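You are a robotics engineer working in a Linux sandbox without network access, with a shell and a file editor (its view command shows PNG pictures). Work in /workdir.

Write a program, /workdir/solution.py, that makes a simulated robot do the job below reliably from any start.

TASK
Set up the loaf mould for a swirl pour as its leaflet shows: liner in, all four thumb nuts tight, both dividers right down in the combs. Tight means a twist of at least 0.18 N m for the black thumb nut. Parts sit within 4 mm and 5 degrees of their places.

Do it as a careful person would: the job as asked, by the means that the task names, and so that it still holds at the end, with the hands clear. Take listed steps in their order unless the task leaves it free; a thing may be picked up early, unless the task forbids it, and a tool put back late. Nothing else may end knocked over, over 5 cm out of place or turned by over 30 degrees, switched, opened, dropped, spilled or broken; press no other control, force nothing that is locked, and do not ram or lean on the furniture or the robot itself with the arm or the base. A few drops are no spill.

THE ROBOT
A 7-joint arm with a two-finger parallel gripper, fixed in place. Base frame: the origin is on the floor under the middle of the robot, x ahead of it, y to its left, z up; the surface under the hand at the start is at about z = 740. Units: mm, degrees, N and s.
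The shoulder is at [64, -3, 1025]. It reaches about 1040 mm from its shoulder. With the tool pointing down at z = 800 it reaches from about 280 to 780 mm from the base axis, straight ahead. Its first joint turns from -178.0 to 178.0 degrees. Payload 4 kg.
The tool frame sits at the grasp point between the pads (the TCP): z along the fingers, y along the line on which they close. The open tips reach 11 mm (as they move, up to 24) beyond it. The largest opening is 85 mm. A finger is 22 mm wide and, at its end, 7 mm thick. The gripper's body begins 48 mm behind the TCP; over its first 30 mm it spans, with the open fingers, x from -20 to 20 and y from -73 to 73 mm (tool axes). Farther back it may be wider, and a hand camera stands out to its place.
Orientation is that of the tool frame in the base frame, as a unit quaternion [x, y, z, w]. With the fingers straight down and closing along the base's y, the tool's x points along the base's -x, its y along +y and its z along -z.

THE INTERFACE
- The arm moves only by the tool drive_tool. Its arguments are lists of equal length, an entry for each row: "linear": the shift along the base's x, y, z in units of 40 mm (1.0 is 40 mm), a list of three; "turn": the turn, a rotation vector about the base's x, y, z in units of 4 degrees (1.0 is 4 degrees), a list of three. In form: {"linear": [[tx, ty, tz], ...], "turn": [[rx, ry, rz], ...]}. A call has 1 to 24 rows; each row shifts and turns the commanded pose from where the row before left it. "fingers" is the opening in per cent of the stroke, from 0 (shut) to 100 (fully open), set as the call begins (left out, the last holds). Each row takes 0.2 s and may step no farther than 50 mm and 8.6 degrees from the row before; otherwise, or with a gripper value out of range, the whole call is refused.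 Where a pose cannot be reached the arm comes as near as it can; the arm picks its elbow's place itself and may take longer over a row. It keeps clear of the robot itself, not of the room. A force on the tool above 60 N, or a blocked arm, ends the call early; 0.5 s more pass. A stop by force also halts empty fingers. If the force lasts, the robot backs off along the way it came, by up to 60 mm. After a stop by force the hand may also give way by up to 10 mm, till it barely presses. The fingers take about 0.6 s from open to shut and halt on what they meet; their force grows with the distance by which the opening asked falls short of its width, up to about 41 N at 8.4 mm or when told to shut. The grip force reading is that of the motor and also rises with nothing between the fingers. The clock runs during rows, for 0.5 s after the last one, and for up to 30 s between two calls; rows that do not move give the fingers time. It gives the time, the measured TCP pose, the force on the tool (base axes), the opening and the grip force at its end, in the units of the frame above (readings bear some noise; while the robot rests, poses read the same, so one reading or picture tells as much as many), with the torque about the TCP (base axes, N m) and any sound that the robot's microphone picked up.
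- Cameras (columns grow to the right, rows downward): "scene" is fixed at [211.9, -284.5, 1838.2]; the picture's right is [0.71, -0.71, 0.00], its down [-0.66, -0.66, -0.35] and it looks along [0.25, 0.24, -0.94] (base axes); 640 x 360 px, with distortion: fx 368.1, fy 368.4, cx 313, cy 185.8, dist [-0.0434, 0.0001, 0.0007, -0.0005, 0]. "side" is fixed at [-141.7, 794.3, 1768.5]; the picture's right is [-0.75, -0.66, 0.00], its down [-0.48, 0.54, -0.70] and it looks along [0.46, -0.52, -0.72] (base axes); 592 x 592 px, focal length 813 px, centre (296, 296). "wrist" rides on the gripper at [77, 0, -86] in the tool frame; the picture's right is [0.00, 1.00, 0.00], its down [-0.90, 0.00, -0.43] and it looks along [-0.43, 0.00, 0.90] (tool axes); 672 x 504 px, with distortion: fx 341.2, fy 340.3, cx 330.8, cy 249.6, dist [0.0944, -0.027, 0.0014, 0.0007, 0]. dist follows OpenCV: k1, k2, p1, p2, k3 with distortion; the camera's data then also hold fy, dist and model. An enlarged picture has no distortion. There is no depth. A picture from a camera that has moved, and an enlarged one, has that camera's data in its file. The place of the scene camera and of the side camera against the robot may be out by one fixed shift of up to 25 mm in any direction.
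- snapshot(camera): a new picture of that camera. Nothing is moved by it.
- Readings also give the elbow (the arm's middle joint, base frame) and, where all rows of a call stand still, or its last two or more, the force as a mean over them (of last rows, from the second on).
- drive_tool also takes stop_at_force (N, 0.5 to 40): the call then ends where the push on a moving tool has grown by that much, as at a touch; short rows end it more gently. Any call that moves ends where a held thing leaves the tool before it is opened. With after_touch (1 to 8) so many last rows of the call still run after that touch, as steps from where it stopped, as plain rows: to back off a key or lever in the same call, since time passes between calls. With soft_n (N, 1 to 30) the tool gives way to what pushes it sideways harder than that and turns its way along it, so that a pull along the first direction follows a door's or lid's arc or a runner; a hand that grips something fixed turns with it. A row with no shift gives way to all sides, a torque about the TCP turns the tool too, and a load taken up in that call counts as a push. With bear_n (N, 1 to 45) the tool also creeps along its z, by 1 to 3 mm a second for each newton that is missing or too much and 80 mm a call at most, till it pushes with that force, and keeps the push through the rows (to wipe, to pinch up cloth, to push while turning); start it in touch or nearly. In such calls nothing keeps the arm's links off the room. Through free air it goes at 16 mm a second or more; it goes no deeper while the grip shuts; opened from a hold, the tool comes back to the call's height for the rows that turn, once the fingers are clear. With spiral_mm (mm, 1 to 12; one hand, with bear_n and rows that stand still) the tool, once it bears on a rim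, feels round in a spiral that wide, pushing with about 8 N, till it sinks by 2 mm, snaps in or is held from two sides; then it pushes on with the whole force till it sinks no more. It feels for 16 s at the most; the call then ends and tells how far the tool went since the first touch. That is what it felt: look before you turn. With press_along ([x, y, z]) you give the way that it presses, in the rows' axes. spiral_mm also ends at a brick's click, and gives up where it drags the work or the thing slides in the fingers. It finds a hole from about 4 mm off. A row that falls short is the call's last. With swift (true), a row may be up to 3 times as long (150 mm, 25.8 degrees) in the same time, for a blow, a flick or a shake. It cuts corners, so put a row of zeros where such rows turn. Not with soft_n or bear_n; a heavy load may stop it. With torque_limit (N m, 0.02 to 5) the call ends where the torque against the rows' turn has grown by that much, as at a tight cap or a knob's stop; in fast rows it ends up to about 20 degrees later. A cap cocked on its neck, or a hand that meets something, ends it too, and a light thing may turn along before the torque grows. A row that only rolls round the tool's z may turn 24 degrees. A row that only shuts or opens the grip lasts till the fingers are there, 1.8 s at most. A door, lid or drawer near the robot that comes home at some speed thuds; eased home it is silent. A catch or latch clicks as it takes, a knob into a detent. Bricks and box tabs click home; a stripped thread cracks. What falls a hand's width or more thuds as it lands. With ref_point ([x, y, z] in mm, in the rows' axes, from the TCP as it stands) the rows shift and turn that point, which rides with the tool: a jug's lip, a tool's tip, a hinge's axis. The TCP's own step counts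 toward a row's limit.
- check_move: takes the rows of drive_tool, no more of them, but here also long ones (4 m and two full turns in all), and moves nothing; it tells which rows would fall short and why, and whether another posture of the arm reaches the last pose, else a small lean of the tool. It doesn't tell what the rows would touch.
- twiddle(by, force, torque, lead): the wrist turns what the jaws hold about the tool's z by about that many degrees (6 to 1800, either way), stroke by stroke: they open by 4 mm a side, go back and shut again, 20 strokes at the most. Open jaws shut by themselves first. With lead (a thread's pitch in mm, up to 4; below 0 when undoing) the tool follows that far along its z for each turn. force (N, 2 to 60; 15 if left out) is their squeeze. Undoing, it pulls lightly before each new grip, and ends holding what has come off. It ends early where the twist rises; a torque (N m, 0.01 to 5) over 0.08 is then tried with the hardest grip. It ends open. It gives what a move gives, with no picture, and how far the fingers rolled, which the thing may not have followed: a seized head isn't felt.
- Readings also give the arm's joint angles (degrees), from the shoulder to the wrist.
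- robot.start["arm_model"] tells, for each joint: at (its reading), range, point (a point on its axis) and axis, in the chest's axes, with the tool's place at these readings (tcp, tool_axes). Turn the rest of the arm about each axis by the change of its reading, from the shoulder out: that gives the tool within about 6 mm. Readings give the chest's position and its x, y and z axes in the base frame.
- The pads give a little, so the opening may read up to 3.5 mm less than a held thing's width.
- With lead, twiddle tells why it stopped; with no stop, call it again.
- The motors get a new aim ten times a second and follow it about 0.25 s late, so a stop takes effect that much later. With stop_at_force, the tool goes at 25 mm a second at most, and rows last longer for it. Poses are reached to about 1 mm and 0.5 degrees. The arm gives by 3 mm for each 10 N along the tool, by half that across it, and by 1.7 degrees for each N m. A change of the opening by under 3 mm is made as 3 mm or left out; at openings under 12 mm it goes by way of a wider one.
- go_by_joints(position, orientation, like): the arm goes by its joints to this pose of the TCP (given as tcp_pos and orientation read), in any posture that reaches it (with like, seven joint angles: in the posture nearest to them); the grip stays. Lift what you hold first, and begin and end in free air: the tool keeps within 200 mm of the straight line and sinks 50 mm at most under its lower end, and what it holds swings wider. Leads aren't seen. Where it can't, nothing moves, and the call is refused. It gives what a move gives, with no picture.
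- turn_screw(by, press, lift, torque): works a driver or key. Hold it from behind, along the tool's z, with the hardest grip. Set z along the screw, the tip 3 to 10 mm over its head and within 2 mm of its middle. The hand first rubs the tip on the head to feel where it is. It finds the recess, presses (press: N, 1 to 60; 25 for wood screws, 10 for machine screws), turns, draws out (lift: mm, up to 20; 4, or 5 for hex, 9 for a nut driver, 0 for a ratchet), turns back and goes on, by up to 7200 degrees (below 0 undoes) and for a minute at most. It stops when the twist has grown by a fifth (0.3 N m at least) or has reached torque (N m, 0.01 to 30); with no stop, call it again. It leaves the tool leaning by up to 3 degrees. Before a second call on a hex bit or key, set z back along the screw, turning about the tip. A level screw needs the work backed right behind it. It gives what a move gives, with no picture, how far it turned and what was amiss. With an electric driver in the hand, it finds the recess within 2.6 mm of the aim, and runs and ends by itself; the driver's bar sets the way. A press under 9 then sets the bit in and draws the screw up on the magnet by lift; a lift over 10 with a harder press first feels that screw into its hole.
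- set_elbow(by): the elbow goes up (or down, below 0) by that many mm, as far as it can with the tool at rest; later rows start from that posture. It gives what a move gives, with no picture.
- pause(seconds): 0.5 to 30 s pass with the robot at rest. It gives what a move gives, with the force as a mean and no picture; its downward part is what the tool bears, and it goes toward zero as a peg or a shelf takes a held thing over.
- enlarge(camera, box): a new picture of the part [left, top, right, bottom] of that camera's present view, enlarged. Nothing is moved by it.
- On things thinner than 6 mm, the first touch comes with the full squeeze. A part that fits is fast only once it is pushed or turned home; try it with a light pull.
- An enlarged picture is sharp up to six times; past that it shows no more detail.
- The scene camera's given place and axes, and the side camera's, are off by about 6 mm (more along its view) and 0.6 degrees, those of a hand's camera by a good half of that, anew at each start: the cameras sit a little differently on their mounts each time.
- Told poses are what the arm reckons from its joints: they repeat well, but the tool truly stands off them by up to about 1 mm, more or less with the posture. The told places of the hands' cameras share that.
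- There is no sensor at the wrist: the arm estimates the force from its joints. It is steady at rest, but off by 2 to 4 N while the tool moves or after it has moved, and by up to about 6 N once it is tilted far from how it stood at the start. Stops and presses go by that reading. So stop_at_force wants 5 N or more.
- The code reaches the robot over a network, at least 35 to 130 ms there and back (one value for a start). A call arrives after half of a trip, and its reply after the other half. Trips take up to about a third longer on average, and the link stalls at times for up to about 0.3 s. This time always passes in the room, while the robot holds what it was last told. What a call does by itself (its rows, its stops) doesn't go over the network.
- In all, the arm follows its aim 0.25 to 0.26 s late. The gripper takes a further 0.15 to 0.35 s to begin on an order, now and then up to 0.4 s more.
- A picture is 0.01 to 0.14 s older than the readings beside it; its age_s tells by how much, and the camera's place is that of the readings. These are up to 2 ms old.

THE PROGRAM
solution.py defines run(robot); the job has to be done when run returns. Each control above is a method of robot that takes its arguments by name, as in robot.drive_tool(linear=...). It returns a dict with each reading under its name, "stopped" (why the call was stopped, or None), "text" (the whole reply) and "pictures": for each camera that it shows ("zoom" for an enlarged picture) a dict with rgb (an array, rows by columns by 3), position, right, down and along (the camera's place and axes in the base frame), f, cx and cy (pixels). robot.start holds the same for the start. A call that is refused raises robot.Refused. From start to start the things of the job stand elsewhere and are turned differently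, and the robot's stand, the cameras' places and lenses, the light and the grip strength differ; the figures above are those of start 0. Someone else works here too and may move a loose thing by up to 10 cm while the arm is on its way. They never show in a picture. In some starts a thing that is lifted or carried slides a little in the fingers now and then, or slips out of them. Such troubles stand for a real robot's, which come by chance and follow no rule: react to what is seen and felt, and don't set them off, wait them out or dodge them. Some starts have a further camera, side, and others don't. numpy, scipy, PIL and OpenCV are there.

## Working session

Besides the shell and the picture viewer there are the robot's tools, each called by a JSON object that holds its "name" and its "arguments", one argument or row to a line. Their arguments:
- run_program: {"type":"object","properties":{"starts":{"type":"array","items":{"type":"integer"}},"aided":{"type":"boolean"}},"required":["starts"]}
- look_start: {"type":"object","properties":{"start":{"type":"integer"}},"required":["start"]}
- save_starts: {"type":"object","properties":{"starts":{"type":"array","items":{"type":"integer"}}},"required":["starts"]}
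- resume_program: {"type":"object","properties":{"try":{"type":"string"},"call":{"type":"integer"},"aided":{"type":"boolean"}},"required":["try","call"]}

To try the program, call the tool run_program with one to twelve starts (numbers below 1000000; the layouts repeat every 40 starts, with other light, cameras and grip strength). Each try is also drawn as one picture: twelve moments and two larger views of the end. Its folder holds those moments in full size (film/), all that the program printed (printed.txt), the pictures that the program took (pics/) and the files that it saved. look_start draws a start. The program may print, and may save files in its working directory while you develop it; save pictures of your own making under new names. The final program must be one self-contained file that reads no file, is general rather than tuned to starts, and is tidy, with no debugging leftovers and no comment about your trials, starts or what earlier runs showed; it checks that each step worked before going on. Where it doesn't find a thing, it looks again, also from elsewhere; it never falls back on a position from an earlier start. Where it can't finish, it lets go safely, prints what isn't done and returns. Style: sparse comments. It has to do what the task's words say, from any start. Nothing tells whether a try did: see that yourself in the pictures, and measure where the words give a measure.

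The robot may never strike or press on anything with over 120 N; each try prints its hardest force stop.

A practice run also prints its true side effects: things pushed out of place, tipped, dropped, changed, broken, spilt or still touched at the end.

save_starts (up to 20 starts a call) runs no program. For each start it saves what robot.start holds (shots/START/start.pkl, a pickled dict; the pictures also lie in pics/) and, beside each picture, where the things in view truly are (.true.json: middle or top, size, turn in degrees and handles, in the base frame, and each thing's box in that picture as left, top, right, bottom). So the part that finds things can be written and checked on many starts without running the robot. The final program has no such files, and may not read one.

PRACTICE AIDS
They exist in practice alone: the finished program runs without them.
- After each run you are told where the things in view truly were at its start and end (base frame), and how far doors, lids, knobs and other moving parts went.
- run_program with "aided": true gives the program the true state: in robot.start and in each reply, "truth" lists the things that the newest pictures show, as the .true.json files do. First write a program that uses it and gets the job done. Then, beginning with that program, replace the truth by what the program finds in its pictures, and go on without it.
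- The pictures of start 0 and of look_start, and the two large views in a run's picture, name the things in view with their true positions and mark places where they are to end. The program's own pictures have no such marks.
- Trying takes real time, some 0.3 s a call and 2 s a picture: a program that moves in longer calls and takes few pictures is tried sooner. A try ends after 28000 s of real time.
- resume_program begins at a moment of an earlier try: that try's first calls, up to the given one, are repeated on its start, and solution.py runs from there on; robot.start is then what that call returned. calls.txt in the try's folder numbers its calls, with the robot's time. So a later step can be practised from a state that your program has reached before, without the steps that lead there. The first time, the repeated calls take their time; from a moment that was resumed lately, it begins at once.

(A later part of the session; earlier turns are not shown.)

View /workdir/v/a.png

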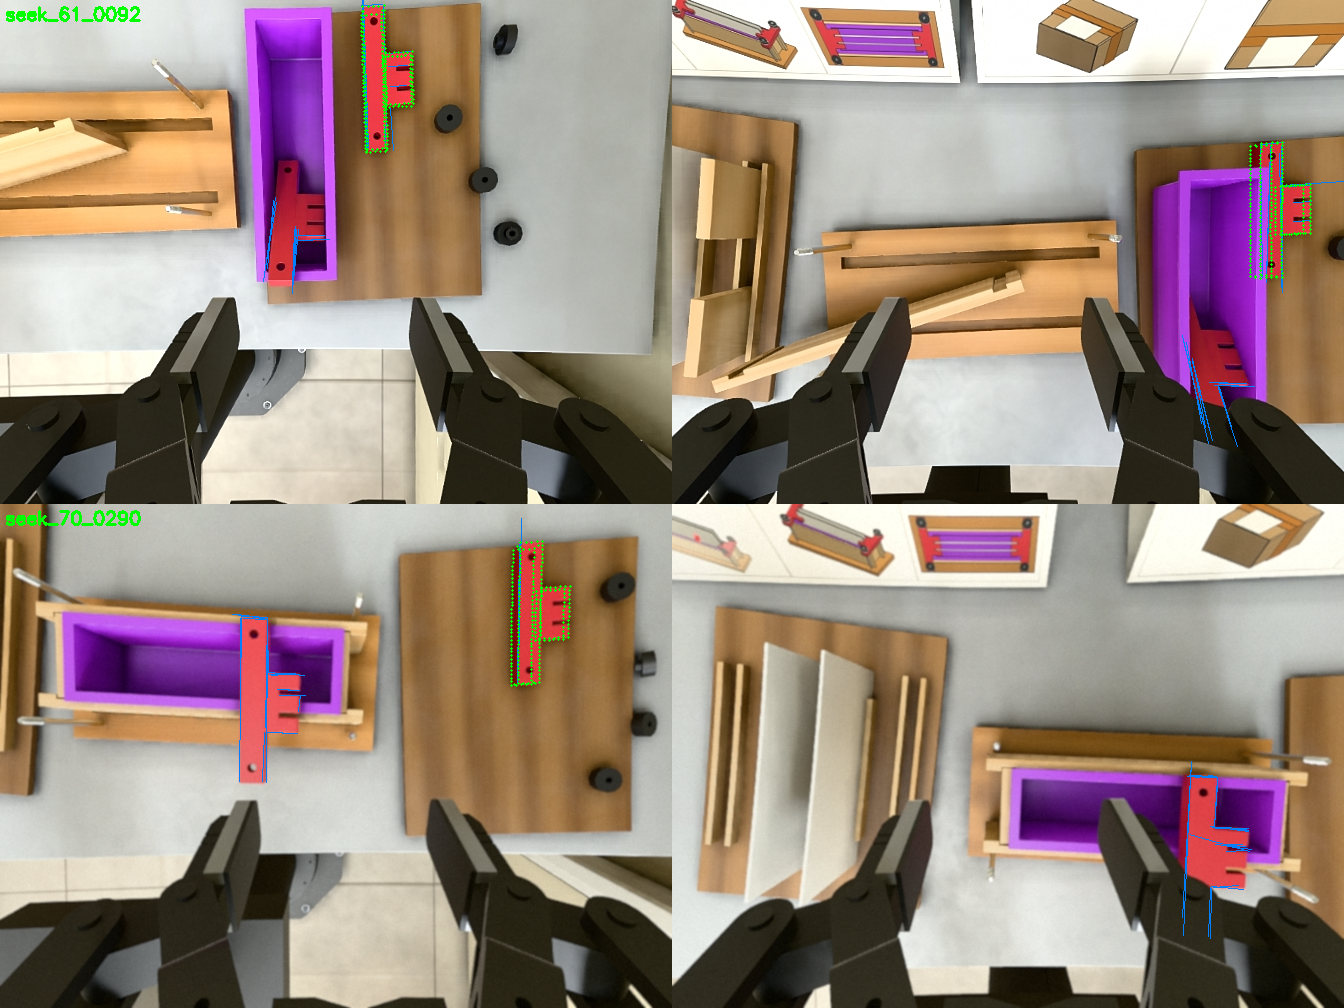

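```bash
cd /workdir; ls; wc -l src/*.py dev.py; cat mk.sh; cat lg.sh
```

```text
__pycache__
cal.py
dev.py
e1.py
e10.py
e11.py
e12.py
e13.py
e14.py
e15.py
e16.py
e2.py
e3.py
e4.py
e5.py
e6.py
e7.py
e8.py
e9.py
geo1.py
ld.py
lg.sh
mk.sh
mont.py
old3
old4
old5
pics
plot.py
runs
shots
solution.py
src
st.py
start0
t1.py
t10.py
t11.py
t12.py
t13.py
t14.py
t15.py
t2.py
t3.py
t4.py
t5.py
t6.py
t7.py
t8.py
t9.py
tru.py
v
vt.py
xlib.py
   96 src/a_geom.py
  147 src/b_shapes.py
  323 src/c_vision.py
  121 src/cc_seek.py
  140 src/d_arm.py
  353 src/e_job.py
  299 src/f_nuts.py
   30 src/g_run.py
   59 dev.py
 1568 total
#!/bin/bash
cd /workdir; cat src/[a-z]*_*.py dev.py "$@" > solution.py; python3 -m py_compile solution.py
#!/bin/bash
# lg.sh run [pattern-to-drop]
f=$(ls -d /workdir/runs/$1*/ | head -1)log.txt
grep -v "${2:-   \. }" $f | sed 's/^ *[0-9]* //; s/ sg\[[^]]*\]//' | cut -c1-${3:-230}
```

```bash
cd /workdir; cat src/a_geom.py src/b_shapes.py
```

```text
import copy
import itertools

import cv2
import numpy as np
from numpy.lib.stride_tricks import sliding_window_view
from scipy.ndimage import gaussian_filter1d
from scipy.spatial.transform import Rotation


# ---------------------------------------------------------------- frames (mm, degrees)

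SAME = np.eye(4)


def frame(p=(0, 0, 0), turn=(0, 0, 0)):
    T = np.eye(4)
    T[:3, :3] = cv2.Rodrigues(np.radians(np.asarray(turn, float)))[0]
    T[:3, 3] = p
    return T


def shift(x, y, z):
    return frame((x, y, z))


def rx(a):
    return frame(turn=(a, 0, 0))


def ry(a):
    return frame(turn=(0, a, 0))


def rz(a):
    return frame(turn=(0, 0, a))


def inv(T):
    out = np.eye(4)
    out[:3, :3] = T[:3, :3].T
    out[:3, 3] = -T[:3, :3].T @ T[:3, 3]
    return out


def apply(T, points):
    return np.asarray(points, float) @ T[:3, :3].T + T[:3, 3]


def turn_of(T):
    return np.degrees(Rotation.from_matrix(T[:3, :3]).as_rotvec())


def yaw_of(T):
    return np.degrees(np.arctan2(T[1, 0] - T[0, 1], T[0, 0] + T[1, 1]))


def tilt_of(T):
    return np.degrees(np.arccos(np.clip(T[2, 2], -1, 1)))


def wrap(a):
    return (a + 180) % 360 - 180


def norm(v):
    return np.linalg.norm(v, axis=-1)


def unit(v):
    return v / np.maximum(norm(v), 1e-9)[..., None]


def at(T, p):
    out = T.copy()
    out[:3, 3] = p
    return out


def level(T, z):
    return shift(*T[:2, 3], z) @ rz(yaw_of(T))


def box(x, y, z):
    return np.sort(np.array([x, y, z], float), axis=1).T


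def clearance(ours, theirs):
    """At least how far two solids (pose, boxes) are apart."""
    def across_faces(T, a, b):
        middle, half = apply(T, a.mean(1))[:, None], ((a[:, 1] - a[:, 0]) / 2 @ abs(T[:3, :3]).T)[:, None]
        return np.maximum(b[:, 0] - middle - half, middle - half - b[:, 1]).max(2)

    T = inv(theirs[0]) @ ours[0]
    return np.maximum(across_faces(T, ours[1], theirs[1]), across_faces(inv(T), theirs[1], ours[1]).T).min()


# ---------------------------------------------------------------- the parts
# A part's frame lies in the middle of its top face, x along its length, z up.

def rectangle(x0, x1, y0, y1):
    return [(x0, y0), (x1, y0), (x1, y1), (x0, y1)]


def ring(radius, count=12, x=0.0):
    angles = np.arange(count) * 2 * np.pi / count
    return [(x + radius * np.cos(a), radius * np.sin(a)) for a in angles]


def marks_along(a, b):
    count = max(1, int(1.8 * np.sqrt(norm(b - a))))
    return [a + (b - a) * (k + 1) / (count + 1) for k in range(count)]


def sides(outline, z):
    corners = np.c_[np.array(outline, float), np.full(len(outline), z)]
    return [(a, b, np.cross(unit(b - a), (0, 0, 1))) for a, b in zip(corners, np.roll(corners, -1, 0))]


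class Shape:
    """Its top outlines run with the part on their left; it outshines its surroundings in one of its colour mixes."""

    def __init__(self, name, mixes, outlines, boxes, size, bevel=0.0, prisms=None):
        self.name, self.mixes, self.size = name, np.float32(mixes), size
        self.boxes, self.bevel = np.array(boxes), bevel
        edges = [side for outline in outlines for side in sides(outline, 0)]
        marks = [(k, p - bevel * (out + (0, 0, 1)), unit(b - a), out)
                 for k, (a, b, out) in enumerate(edges) for p in marks_along(a, b)]
        self.edge, self.points, self.along, self.out = (np.array(m) for m in zip(*marks))
        self.wire = Wire(self, prisms or [(outlines[0], 0, -size[2])])

    def facing(self, eye):
        return True


class Wire:
    """All edges of a shape's prisms (outline, top, bottom), for a part in any pose and against any background."""

    def __init__(self, shape, prisms):
        self.mixes, self.boxes, self.bevel = np.float32(ANY), shape.boxes, shape.bevel
        self.lines, up = [], np.array([0, 0, 1])
        for outline, top, bottom in prisms:
            rim, down = sides(outline, top), up * (bottom - top)
            for (a, b, out), (_, _, onward) in zip(rim, rim[1:] + rim[:1]):
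                lines = [(a, b, out, up), (a + down, b + down, out, -up), (b, b + down, out, onward)]
                self.lines += lines if bottom < top else lines[:1]
        marks = [(k, p - self.bevel * (m + n), unit(b - a), unit(m + n), (m, n))
                 for k, (a, b, m, n) in enumerate(self.lines) for p in marks_along(a, b)]
        self.edge, self.points, self.along, self.out, self.faces = (np.array(m) for m in zip(*marks))
        self.spacing = (np.array([norm(b - a) for a, b, _, _ in self.lines]) / np.bincount(self.edge))[self.edge]

    def facing(self, eye):
        return (self.faces * unit(eye - self.points)[:, None]).sum(2).max(1) > 0.03


class Nut:
    """A twelve-sided knob on a round boss: its rims, and the lines down its flanks that make the silhouette."""

    name, size, bevel = 'thumb nut', (28, 28, 15), 0.0

    def __init__(self):
        self.mixes = np.float32(ANY)
        self.boxes = np.array([box((-x, x), (-y, y), z) for radius, z in ((13.6, (0, -10)), (7, (-10, -15)))
                               for x, y in ring(radius, 32)[1:8]])
        marks = []
        for edge, (radius, count, z, face) in enumerate(((14, 12, 0, 1), (14, 12, -10, -1), (7, 16, -15, -1),
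                                                         (3.4, 12, 0, 1), (3.4, 12, -15, -1))):
            for a, b, out in sides(ring(radius, count), z):
                faces = (out if radius > 5 else (0, 0, face), (0, 0, face))
                marks += [(edge, a + (b - a) * u, unit(b - a), out, faces) for u in ((.25, .75) if radius > 10 else (.5,))]
        for edge, radius, count, levels in ((5, 14, 12, (-1.5, -5, -8.5)), (6, 7, 16, (-11.5, -13.5))):
            for out in np.c_[ring(1, count), np.zeros(count)]:
                faces = [apply(rz(s * 180 / count), out) for s in (-1, 1)]
                marks += [(edge, radius * out + (0, 0, z), (0, 0, 1), out, faces) for z in levels]
        self.edge, self.points, self.along, self.out, self.faces = (np.array(m) for m in zip(*marks))

    def facing(self, eye):
        sight = unit(eye - self.points)
        lit = (self.faces * sight[:, None]).sum(2)
        return np.where(self.edge < 5, lit.max(1) > 0.08, (lit.prod(1) < 0) & (abs(sight[:, 2]) < 0.9))


ANY = [(0.7, 0.7, 0.7), (-0.7, -0.7, -0.7), (1.5, 0, -1.5), (-1.5, 0, 1.5)]
PINE = [(2, 0, -1), (0, 0.8, 0.8)]
TABLE_Z = 740.0
WALL_Y, DADO_X, WALL_TOP = 39.5, 123.65, 69.0
ROD_X, ROD_Y, ROD_TOP = 135.0, 58.0, 97.0
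RODS = [(sx * ROD_X, sy * ROD_Y) for sx in (-1, 1) for sy in (-1, 1)]

BASE = Shape('base', [(2, 0, -1)],
             [rectangle(-165, 165, -75, 75), rectangle(-145.8, 145.8, 33, 46)[::-1],
              rectangle(-145.8, 145.8, -46, -33)[::-1]],
             [box((-165, 165), (-75, 75), (-20, 0))]
             + [box((x - 4, x + 4), (y - 4, y + 4), (0, ROD_TOP)) for x, y in RODS],
             (330, 150, 20))
LONG = Shape('long wall', PINE,
             [[(-145, -6), (145, -6), (145, 6), (130.3, 6), (130.3, 2), (117, 2), (117, 6),
               (-117, 6), (-117, 2), (-130.3, 2), (-130.3, 6), (-145, 6)]],
             [box((-145, 145), (-6, 2), (-77, 0)), box((-117, 117), (2, 6), (-77, 0)),
              box((130.3, 145), (2, 6), (-77, 0)), box((-145, -130.3), (2, 6), (-77, 0))],
             (290, 12, 77), 0.2)
SHORT = Shape('short wall', PINE, [rectangle(-37, 37, -6, 6)],
              [box((-37, 37), (-6, 6), (-69, 0))], (74, 12, 69), 0.3)
RIM, MOUTH = rectangle(-122.5, 122.5, -38.5, 38.5), rectangle(-113.3, 113.3, -29.3, 29.3)[::-1]
LINER = Shape('liner', [(0.5, -0.5, 1.3), (0.8, -1.6, 0.8), (0, 2, 0)], [RIM, MOUTH],
              [box((-116.5, 116.5), (-32.5, 32.5), (-73, -70))]
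              + [part for s in (-1, 1) for wide, z in ((0, -73), (6, -3)) for part in (
                  box((-116.5 - wide, 116.5 + wide), (s * 29.3, s * (32.5 + wide)), (z, 0)),
                  box((s * 113.3, s * (116.5 + wide)), (-32.5 - wide, 32.5 + wide), (z, 0)))],
              (245, 77, 73), prisms=[(RIM, 0, -3), (MOUTH, 0, 0), (rectangle(-116.5, 116.5, -32.5, 32.5), -3, -73)])
COMB = Shape('comb', [(2, -1, -1)],
             [[(72, 11), (-72, 11), (-72, -11), (-26, -11), (-26, -40), (-11.9, -40), (-11.9, -22.5),
               (-8.1, -22.5), (-8.1, -40), (8.1, -40), (8.1, -22.5), (11.9, -22.5), (11.9, -40),
               (26, -40), (26, -11), (72, -11)], ring(4, x=-ROD_Y)[::-1], ring(4, x=ROD_Y)[::-1]],
             [box((-72, 72), (-11, 11), (-14, 0)), box((-26, 26), (-40, -11), (-8, 0))],
             (144, 51, 14), prisms=[(rectangle(-72, 72, -11, 11), 0, -14), (rectangle(-26, 26, -40, -11), 0, -8)])
DIVIDER = Shape('divider', [(0.3, 0.5, 0.7)], [rectangle(-111.5, 111.5, -1.5, 1.5)],
                [box((-111.5, 111.5), (-1.5, 1.5), (-100, 0))], (223, 3, 100))
NUT = Nut()
BOARD = Shape('fittings board', [(2, 0, -2)], [rectangle(-160, 160, -125, 125)],
              [box((-160, 160), (-125, 125), (-11, 0))], (320, 250, 11), 0.5)
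RACK = Shape('parts board', BOARD.mixes, [rectangle(-160, 160, -125, 125)],
             [*BOARD.boxes] + [box((-x, x), (y + s * slot, y + s * (slot + 6)), (0, 16)) for s in (-1, 1) for x, y, slot in
                               ((110, -95, 6.7), (80, -45, 2.2), (80, 0, 2.2), (100, 47.5, 6.7), (100, 97.5, 6.7))],
             BOARD.size, 0.5)
SLAB = np.array([box((-2000, 2000), (-2000, 2000), (-1000, 0))])
CAMERA_AND_WRIST = np.array([box((35, 105), (-45, 45), (-125, -72)), box((-55, 55), (-55, 55), (-360, -150))])


def tip_reach(gap):
    return 24.2 - 0.94 * (57.15 - np.sqrt(57.15 ** 2 - (gap / 2 - 5) ** 2))


def hand_boxes(gap):
    h, tip = gap / 2, tip_reach(gap)
    boxes = [box((-20, 20), (-45, 45), (-80, -48)), box((-38, 38), (-45, 45), (-150, -72))]
    for s in (-1, 1):
        boxes += [box((-11, 11), (s * h, s * (h + 7.5)), (tip - 40, tip)),
                  box((-11, 11), (s * h, s * (h + 14)), (tip - 45, tip - 18)),
                  box((-14, 14), (s * h, s * (h + 30)), (tip - 65, tip - 38)),
                  box((-20, 20), (s * min(h + 4, 14), s * (h + 22)), (-75, tip - 46))]
    return np.array(boxes)
```

```bash
cd /workdir; cat src/c_vision.py
```

```text
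# ---------------------------------------------------------------- seeing

MOUNT = shift(76.85, 0, -86.35) @ ry(-25.51) @ rz(90)
ROUNDING = 0.5
WIDTHS = (6, 3, 2, 1.5)


def told_pose(picture):
    T = frame(picture['position'])
    axes = np.c_[picture['right'], picture['down'], picture['along']]
    T[:3, :3] = Rotation.from_matrix(axes).as_matrix()
    return T


def hidden(points, eye, solids):
    """Which points lie behind any of the solids (pose, boxes, margin) as seen from the eye."""
    out = np.zeros(len(points), bool)
    for T, boxes, margin in solids:
        origin = apply(inv(T), eye)
        ray = (apply(inv(T), points) - origin)[:, None]
        ray = np.where(abs(ray) < 1e-9, 1e-9, ray)
        a, b = (boxes[:, 0] - margin - origin) / ray, (boxes[:, 1] + margin - origin) / ray
        enter, leave = np.minimum(a, b).max(2), np.maximum(a, b).min(2)
        out |= ((enter < leave) & (enter < 1) & (leave > 0)).any(1)
    return out


class View:
    """A picture of the hand camera; `mend` is the camera's true pose against its told one."""

    def __init__(self, picture, gap, mend):
        self.rgb = np.asarray(picture['rgb'])
        self.told = told_pose(picture)
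        self.hand = self.told @ inv(MOUNT)
        self.cam = self.told @ mend
        self.f = np.array([picture['f'], picture.get('fy', picture['f'])])
        self.centre = np.array([picture['cx'], picture['cy']]) - 0.5
        self.dist = np.asarray(picture.get('dist', np.zeros(5)), float)
        self.gap = gap

    def from_hand(self):
        view = copy.copy(self)
        view.cam, view.hand = inv(self.hand) @ self.cam, SAME
        return view

    def colours(self, pixels):
        flat = pixels.reshape(len(pixels), -1, 2).astype(np.float32)
        rgb = cv2.remap(self.rgb.astype(np.float32), flat, None, cv2.INTER_LINEAR, borderMode=cv2.BORDER_REPLICATE)
        return rgb.reshape(*pixels.shape[:-1], 3)

    def project(self, points, cam=None):
        q = apply(inv(self.cam if cam is None else cam), points)
        z = np.maximum(q[..., 2], 1e-3)
        x, y = q[..., 0] / z, q[..., 1] / z
        k1, k2, p1, p2, k3 = self.dist
        r2 = np.minimum(x * x + y * y, 2)
        g = 1 + r2 * (k1 + r2 * (k2 + r2 * k3))
        return np.stack([x * g + 2 * p1 * x * y + p2 * (r2 + 2 * x * x),
                         y * g + p1 * (r2 + 2 * y * y) + 2 * p2 * x * y], -1) * self.f + self.centre

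    def inside(self, pixels, border):
        return ((pixels >= border) & (pixels <= np.array(self.rgb.shape[1::-1]) - 1 - border)).all(-1)

    def hand_mask(self, margin=1.5):
        mask = np.zeros(self.rgb.shape[:2], np.uint8)
        for lo, hi in hand_boxes(self.gap):
            steps = np.linspace(lo - margin, hi + margin, 5).T
            points = apply(self.hand, np.stack(np.meshgrid(*steps), -1).reshape(-1, 3))
            ahead = apply(inv(self.cam), points)[:, 2] > 10
            if ahead.sum() > 2:
                cv2.fillConvexPoly(mask, cv2.convexHull(self.project(points[ahead]).astype(np.int32)), 1)
        return mask

    def thrown_on(self, grid, margin):
        """The colours at a grid of points, and where neither the hand nor the picture's rim is within the margin."""
        pixel = self.project(grid).astype(np.float32)
        free = cv2.remap(1 - self.hand_mask(), pixel, None, cv2.INTER_NEAREST)
        return self.colours(pixel), cv2.erode(free, np.ones((margin, margin)))

    def outline(self, shape, T, solids):
        """Which of the shape's points show, their pixels, and the way their edges run there."""
        points, eye = apply(T, shape.points), self.cam[:3, 3]
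        pixel = self.project(points)
        tangent = unit(self.project(apply(T, shape.points + 0.3 * shape.along)) - pixel)
        seen = self.inside(pixel, 4) & shape.facing(apply(inv(T), eye))
        seen[seen] = ~hidden(points[seen], eye, solids + [(T, shape.boxes, -0.3 - shape.bevel)])
        return seen, pixel, tangent

    def edges(self, shape, T, width, solids):
        """Seeks the shape's outline within `width` px of where T puts it."""
        seen, pixel, tangent = self.outline(shape, T, solids + [(self.hand, hand_boxes(self.gap), 1.5)])
        normal = tangent[:, ::-1] * (1, -1)
        per_mm = ((self.project(apply(T, shape.points + 0.3 * shape.out)) - pixel) * normal).sum(1) / 0.3
        normal *= (np.where(per_mm < 0, -1, 1) * np.hypot(1, ROUNDING * per_mm))[:, None]
        steps = np.arange(-width - 2.5, width + 2.6, 0.25)
        grid = (pixel[:, None, None] + steps[:, None, None] * normal[:, None, None]
                + np.arange(-1.5, 2)[:, None] * tangent[:, None, None])
        profile = self.colours(grid).mean(2) @ shape.mixes.T
        fall = (-4 * gaussian_filter1d(profile, 2.5, axis=1, order=1)).max(2)
        peak = (fall >= np.roll(fall, 1, 1)) & (fall > np.roll(fall, -1, 1)) & (abs(steps) <= width) & (fall > 5)
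        worth = np.where(peak, np.sqrt(np.clip(fall, 0, 40)) * np.exp(-0.5 * (steps / width) ** 2), 0)
        best, row = np.clip(worth.argmax(1), 1, len(steps) - 2), np.arange(len(pixel))
        a, b, c = (fall[row, best + k] for k in (-1, 0, 1))
        offset = steps[best] + 0.125 * (a - c) / np.minimum(a - 2 * b + c, -1e-6)
        return seen, seen & peak.any(1), pixel + normal * offset[:, None], unit(normal) / norm(normal)[:, None]


def solve(misfit, x, mean, sigma, scale):
    """Robust Gauss-Newton steps on pixel misfits under a Gaussian prior."""
    for _ in range(4):
        r = misfit(x)
        J = np.stack([(misfit(x + 0.01 * e) - r) / 0.01 for e in np.eye(len(x))], 1)
        weight = 1 / (1 + (r / scale) ** 2) ** 2 / max(scale, 0.5) ** 2
        H = J.T @ (J * weight[:, None]) + np.diag(1 / sigma ** 2)
        x = x - np.linalg.solve(H, J.T @ (weight * r) + (x - mean) / sigma ** 2)
    return x, np.sqrt(np.diag(np.linalg.inv(H)))


class Fit:
    """Pose T of a rigid group of (shape, relative pose), fitted to its edges in some views."""

    def __init__(self, group, T, views, sigma, solids=(), widths=WIDTHS):
        sigma, x = np.array(sigma, float), np.zeros(6)
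        for width in widths:
            now, self.marks, seen, met = T @ frame(x[:3], x[3:]), [], [], []
            for i, (shape, rel) in enumerate(group):
                others = list(solids) + [(now @ r, s.boxes, -0.2) for k, (s, r) in enumerate(group) if k != i]
                for view in views:
                    visible, found, pixel, normal = view.edges(shape, now @ rel, width, others)
                    self.marks.append((view, apply(rel, shape.points[found]), pixel[found], normal[found]))
                    seen += list(shape.edge[visible] + 100 * i)
                    met += list(shape.edge[found] + 100 * i)

            def misfit(x):
                pose = T @ frame(x[:3], x[3:])
                return np.concatenate([((view.project(apply(pose, points)) - pixel) * normal).sum(1)
                                       for view, points, pixel, normal in self.marks])

            x, self.sigma = solve(misfit, x, np.zeros(6), sigma, width / 2.5)
        self.T = T @ frame(x[:3], x[3:])
        hit = np.array(met, int)[abs(misfit(x)) < 0.8]
        self.seen, self.share = len(seen), len(hit) / max(len(seen), 1)
        self.worth = len(hit) - len(seen) / 2
        self.by_edge = np.mean([np.mean(hit == e) * len(hit) / seen.count(e) for e in set(seen)]) if len(hit) else 0.0


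def level_grid(z, centre, radius, cell):
    steps = np.arange(-radius, radius, cell)
    return np.stack(np.meshgrid(centre[0] + steps, centre[1] + steps, [z]), -1)[:, :, 0]


def flat_slopes(views, mix, grid):
    """Edge directions of the views, thrown onto a level grid and averaged."""
    total, count = np.zeros(grid.shape[:2] + (2,), np.float32), np.zeros(grid.shape[:2], np.float32)
    for view in views:
        rgb, valid = view.thrown_on(grid, 5)
        slope = np.stack(np.gradient(cv2.GaussianBlur(rgb @ mix, (0, 0), 0.9))[::-1], -1)
        total += slope / (norm(slope) + 8)[..., None] * valid[..., None]
        count += valid
    return total / np.maximum(count, 1)[..., None]


def dark_spots(views, centre, radius):
    """Places on the table where at least two views show a dark spot of a nut's size, the clearest first."""
    grid = level_grid(TABLE_Z + 17, centre, radius, 2)
    least, count = np.full(grid.shape[:2], 9.0), np.zeros(grid.shape[:2])
    for view in views:
        rgb, valid = view.thrown_on(grid, 17)
        light = np.log(cv2.GaussianBlur(rgb.max(2), (0, 0), 2) + 10)
        around = np.sort([np.roll(light, np.rint(step).astype(int), (0, 1)) for step in ring(12.5)], 0)[1]
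        least = np.where(valid, np.minimum(least, around - cv2.GaussianBlur(light, (0, 0), 2)), least)
        count += valid
    least = cv2.GaussianBlur(np.where((count > 1) & (norm(grid[..., :2] - centre) < radius - 26), least, 0), (0, 0), 1.5)
    peaks = (least == cv2.dilate(least, np.ones((15, 15)))) & (least > 0.25)
    DBG[:] = [least, np.sort(-least[peaks])]
    return list(grid[peaks][np.argsort(-least[peaks])])


def search(shape, views, z, centre, radius, yaws, count=4, cell=1.5):
    """The best few level poses of the shape with its top at z, as (score, pose)."""
    half = int(norm(shape.points).max() / cell) + 2
    grid = level_grid(z, centre, radius + half * cell, cell)
    slopes = flat_slopes(views, shape.mixes[0], grid)
    size = len(slopes) - 2 * half
    along_x, along_y = slopes[..., 0].copy(), slopes[..., 1].copy()
    best, best_yaw = np.full((size, size), -1.0), np.zeros((size, size))
    for yaw in yaws:
        cells = np.rint(apply(rz(yaw), shape.points)[:, :2] / cell).astype(int) + half
        outward = apply(rz(yaw), shape.out)
        score = np.zeros((size, size), np.float32)
        for edge in range(shape.edge[-1] + 1):
            members = np.flatnonzero(shape.edge == edge)
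            across = cv2.addWeighted(along_x, -outward[members[0], 0], along_y, -outward[members[0], 1], 0)
            for i, j in cells[members]:
                score += across[j:j + size, i:i + size]
        best_yaw[score > best] = yaw
        best = np.maximum(best, score)
    found = []
    for _ in range(count):
        j, i = np.unravel_index(best.argmax(), best.shape)
        pose = frame(grid[j + half, i + half]) @ rz(best_yaw[j, i])
        found.append((best[j, i] / len(shape.points), pose))
        local = apply(inv(pose), grid[half:half + size, half:half + size])
        best[(abs(local[..., 0]) < shape.size[0] * 0.6) & (abs(local[..., 1]) < max(shape.size[1] * 0.6, 12))] = -1
    return found


def edge_windows(view, point, reach):
    """Sharp edges round a point in eight directions, as a window for each pixel: every second one within `reach`."""
    half = int(norm(view.project(point + 22 * view.cam[:3, 0]) - view.project(point))) + 2 * reach
    corner = np.rint(view.project(point)) - half
    patch = view.colours(corner + np.stack(np.meshgrid(*[np.arange(2 * half)] * 2), -1))
    down, right = np.gradient(cv2.GaussianBlur(patch, (0, 0), 0.9), axis=(0, 1))
    full = np.hypot(norm(down), norm(right)) + 1e-3
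    sharp = np.maximum(full - cv2.GaussianBlur(full, (0, 0), 2.5), 0)
    maps = [(norm(down * np.cos(a) - right * np.sin(a)) / full) ** 6 * sharp / (sharp + 3)
            for a in np.arange(8) * np.pi / 8]
    maps = np.array([cv2.GaussianBlur(cv2.dilate(m, np.ones((3, 3))), (0, 0), 1.2) for m in maps])
    return sliding_window_view(maps, (2 * reach + 1,) * 2, (1, 2))[..., ::2, ::2], corner + reach


def edge_maps(view, margin=1.5):
    """How clearly an edge runs through each pixel in each of eight directions, from 0 to 1; NaN on the hand."""
    down, right = np.gradient(cv2.GaussianBlur(view.rgb.astype(np.float32), (0, 0), 0.9), axis=(0, 1))
    full, maps = np.hypot(norm(down), norm(right)) + 1e-3, []
    for a in np.arange(8) * np.pi / 8:
        slope = full * (norm(down * np.cos(a) - right * np.sin(a)) / full) ** 6
        sharp = np.maximum(slope - cv2.GaussianBlur(slope, (0, 0), 2.5), 0)
        maps.append(cv2.GaussianBlur(cv2.dilate(sharp / (sharp + 3), np.ones((3, 3))), (0, 0), 0.8))
    return np.where(view.hand_mask(margin), np.nan, maps).astype(np.float32)


def evidence(view, maps, points, along):
    """The maps' values where edges through these points would show, or NaN, and the edges' lengths in px."""
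    pixel = view.project(points)
    tangent = view.project(points + along) - pixel
    way = np.rint(np.arctan2(tangent[..., 1], tangent[..., 0]) * 8 / np.pi).astype(int) % 8
    inside = view.inside(pixel, 2)
    i, j = np.moveaxis(np.rint(pixel * inside[..., None]).astype(int), -1, 0)
    return np.where(inside, maps[way, j, i], np.nan), norm(tangent)


def support(wire, poses, view, maps, par, marks=slice(None)):
    """For each pose, by how much the edges that would show are clearer than `par`."""
    turns, places = poses[:, :3, :3], poses[:, None, :3, 3]
    sight = unit((view.cam[:3, 3] - places) @ turns - wire.points[marks])
    shows = np.einsum('nmk,mfk->nmf', sight, wire.faces[marks]).max(2) > 0.03
    turned = [vectors[marks] @ turns.transpose(0, 2, 1) for vectors in (wire.points, wire.along)]
    value, length = evidence(view, maps, turned[0] + places, turned[1])
    return np.nansum((value - par) * shows * np.minimum(length * wire.spacing[marks], 4), 1)


def slide_of(wire, grip, views, slides):
    """Where a slab has slid to in the jaws, by those of its edges that stay put between views from the hand."""
    maps = np.min([edge_maps(view, -3) for view in views], 0)
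    ahead = apply(grip, wire.points)[:, 0] > -45
    corners = ahead & (abs(wire.along[:, 1]) > 0.9)
    shifts = np.array([[shift(x, 0, z) for x in slides[0]] for z in slides[1]])
    poses, costs = [], []
    for pitch in slides[2]:
        tried = shifts @ ry(pitch) @ grip
        cost = 0.5 * (norm(shifts[..., :3, 3]) + abs(pitch))
        worth = support(wire, tried.reshape(-1, 4, 4), views[0], maps, 0.2, corners).reshape(cost.shape) - cost
        best = np.arange(len(tried)), worth.argmax(1)
        poses.append(tried[best])
        costs.append(cost[best])
    poses = np.array([shift(0, y, 0) @ rx(roll) for y in (-.4, 0, .4) for roll in (-.5, 0, .5)])[:, None] @ np.concatenate(poses)
    worth = np.array([support(wire, some, views[0], maps, 0.3, ahead) - np.concatenate(costs) for some in poses])
    DBG[:] = [worth.max(), maps]
    return poses[np.unravel_index(worth.argmax(), worth.shape)]


def search_nut(views, point, spread):
    """The fit of a nut that lies any way up with its middle within `spread` of the point."""
    shifts = np.stack(np.meshgrid(*[np.arange(-s, s + 0.1, 0.7) for s in spread]), -1).reshape(-1, 3)
    tables = []
    for view in views:
        moves = np.rint((view.project(point + shifts) - view.project(point)) / 2).astype(int)
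        reach = abs(moves).max()
        tables.append((view, moves + reach, *edge_windows(view, point, 2 * reach)))
    found = []
    for tilt in np.arange(0, 181, 10):
        for yaw in np.linspace(0, 360, 1 + int(44 * np.sin(np.radians(tilt))), endpoint=False):
            T = frame(point) @ rz(yaw) @ ry(tilt) @ shift(0, 0, 6)
            score = np.zeros(len(shifts))
            for view, moves, windows, corner in tables:
                seen, pixel, tangent = view.outline(NUT, T, [])
                i, j = np.rint(pixel[seen] - corner).astype(int).T
                way = np.rint(np.arctan2(*tangent[seen].T[::-1]) * 8 / np.pi).astype(int) % 8
                score += (windows[way, j, i].sum(0) - 0.2 * len(way))[moves[:, 1], moves[:, 0]]
            found.append((score.max(), frame(shifts[score.argmax()]) @ T))
    best = []
    for _, T in sorted(found, key=lambda f: -f[0]):
        if len(best) < 4 and all(T[:3, 2] @ other[:3, 2] < 0.9 for other in best):
            best.append(T)
    fits = [Fit([(NUT, SAME)], T @ rz(spin), views, (1.5, 1.5, 1.5, 5, 5, 8), widths=(5, 3, 2, 2))
            for T in best for spin in (0, 10, 20)]
    DBG[:] = fits
    return max(fits, key=lambda fit: fit.worth)
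DBG = []


def calibrate(views, base):
    """The camera's mounting error and the base's pose, from views of the bare base."""
    x = np.zeros(12)
    sigma = np.array([20, 20, 20, 0.1, 0.1, 5, 4, 4, 5, 0.5, 0.5, 0.5])
    for width in (14, 8, 4, 2, 1.5):
        marks, seen = [], 0
        for view in views:
            view.cam = view.told @ frame(x[6:9], x[9:])
            visible, found, pixel, normal = view.edges(BASE, base @ frame(x[:3], x[3:6]), width, [])
            marks.append((view, BASE.points[found], pixel[found], normal[found]))
            seen += visible.sum()

        def misfit(x):
            pose, mend = base @ frame(x[:3], x[3:6]), frame(x[6:9], x[9:])
            return np.concatenate([((view.project(apply(pose, points), view.told @ mend) - pixel) * normal).sum(1)
                                   for view, points, pixel, normal in marks])

        x, _ = solve(misfit, x, np.zeros(12), sigma, width / 2.5)
    return frame(x[6:9], x[9:]), base @ frame(x[:3], x[3:6]), (abs(misfit(x)) < 0.8).sum() / max(seen, 1)
```

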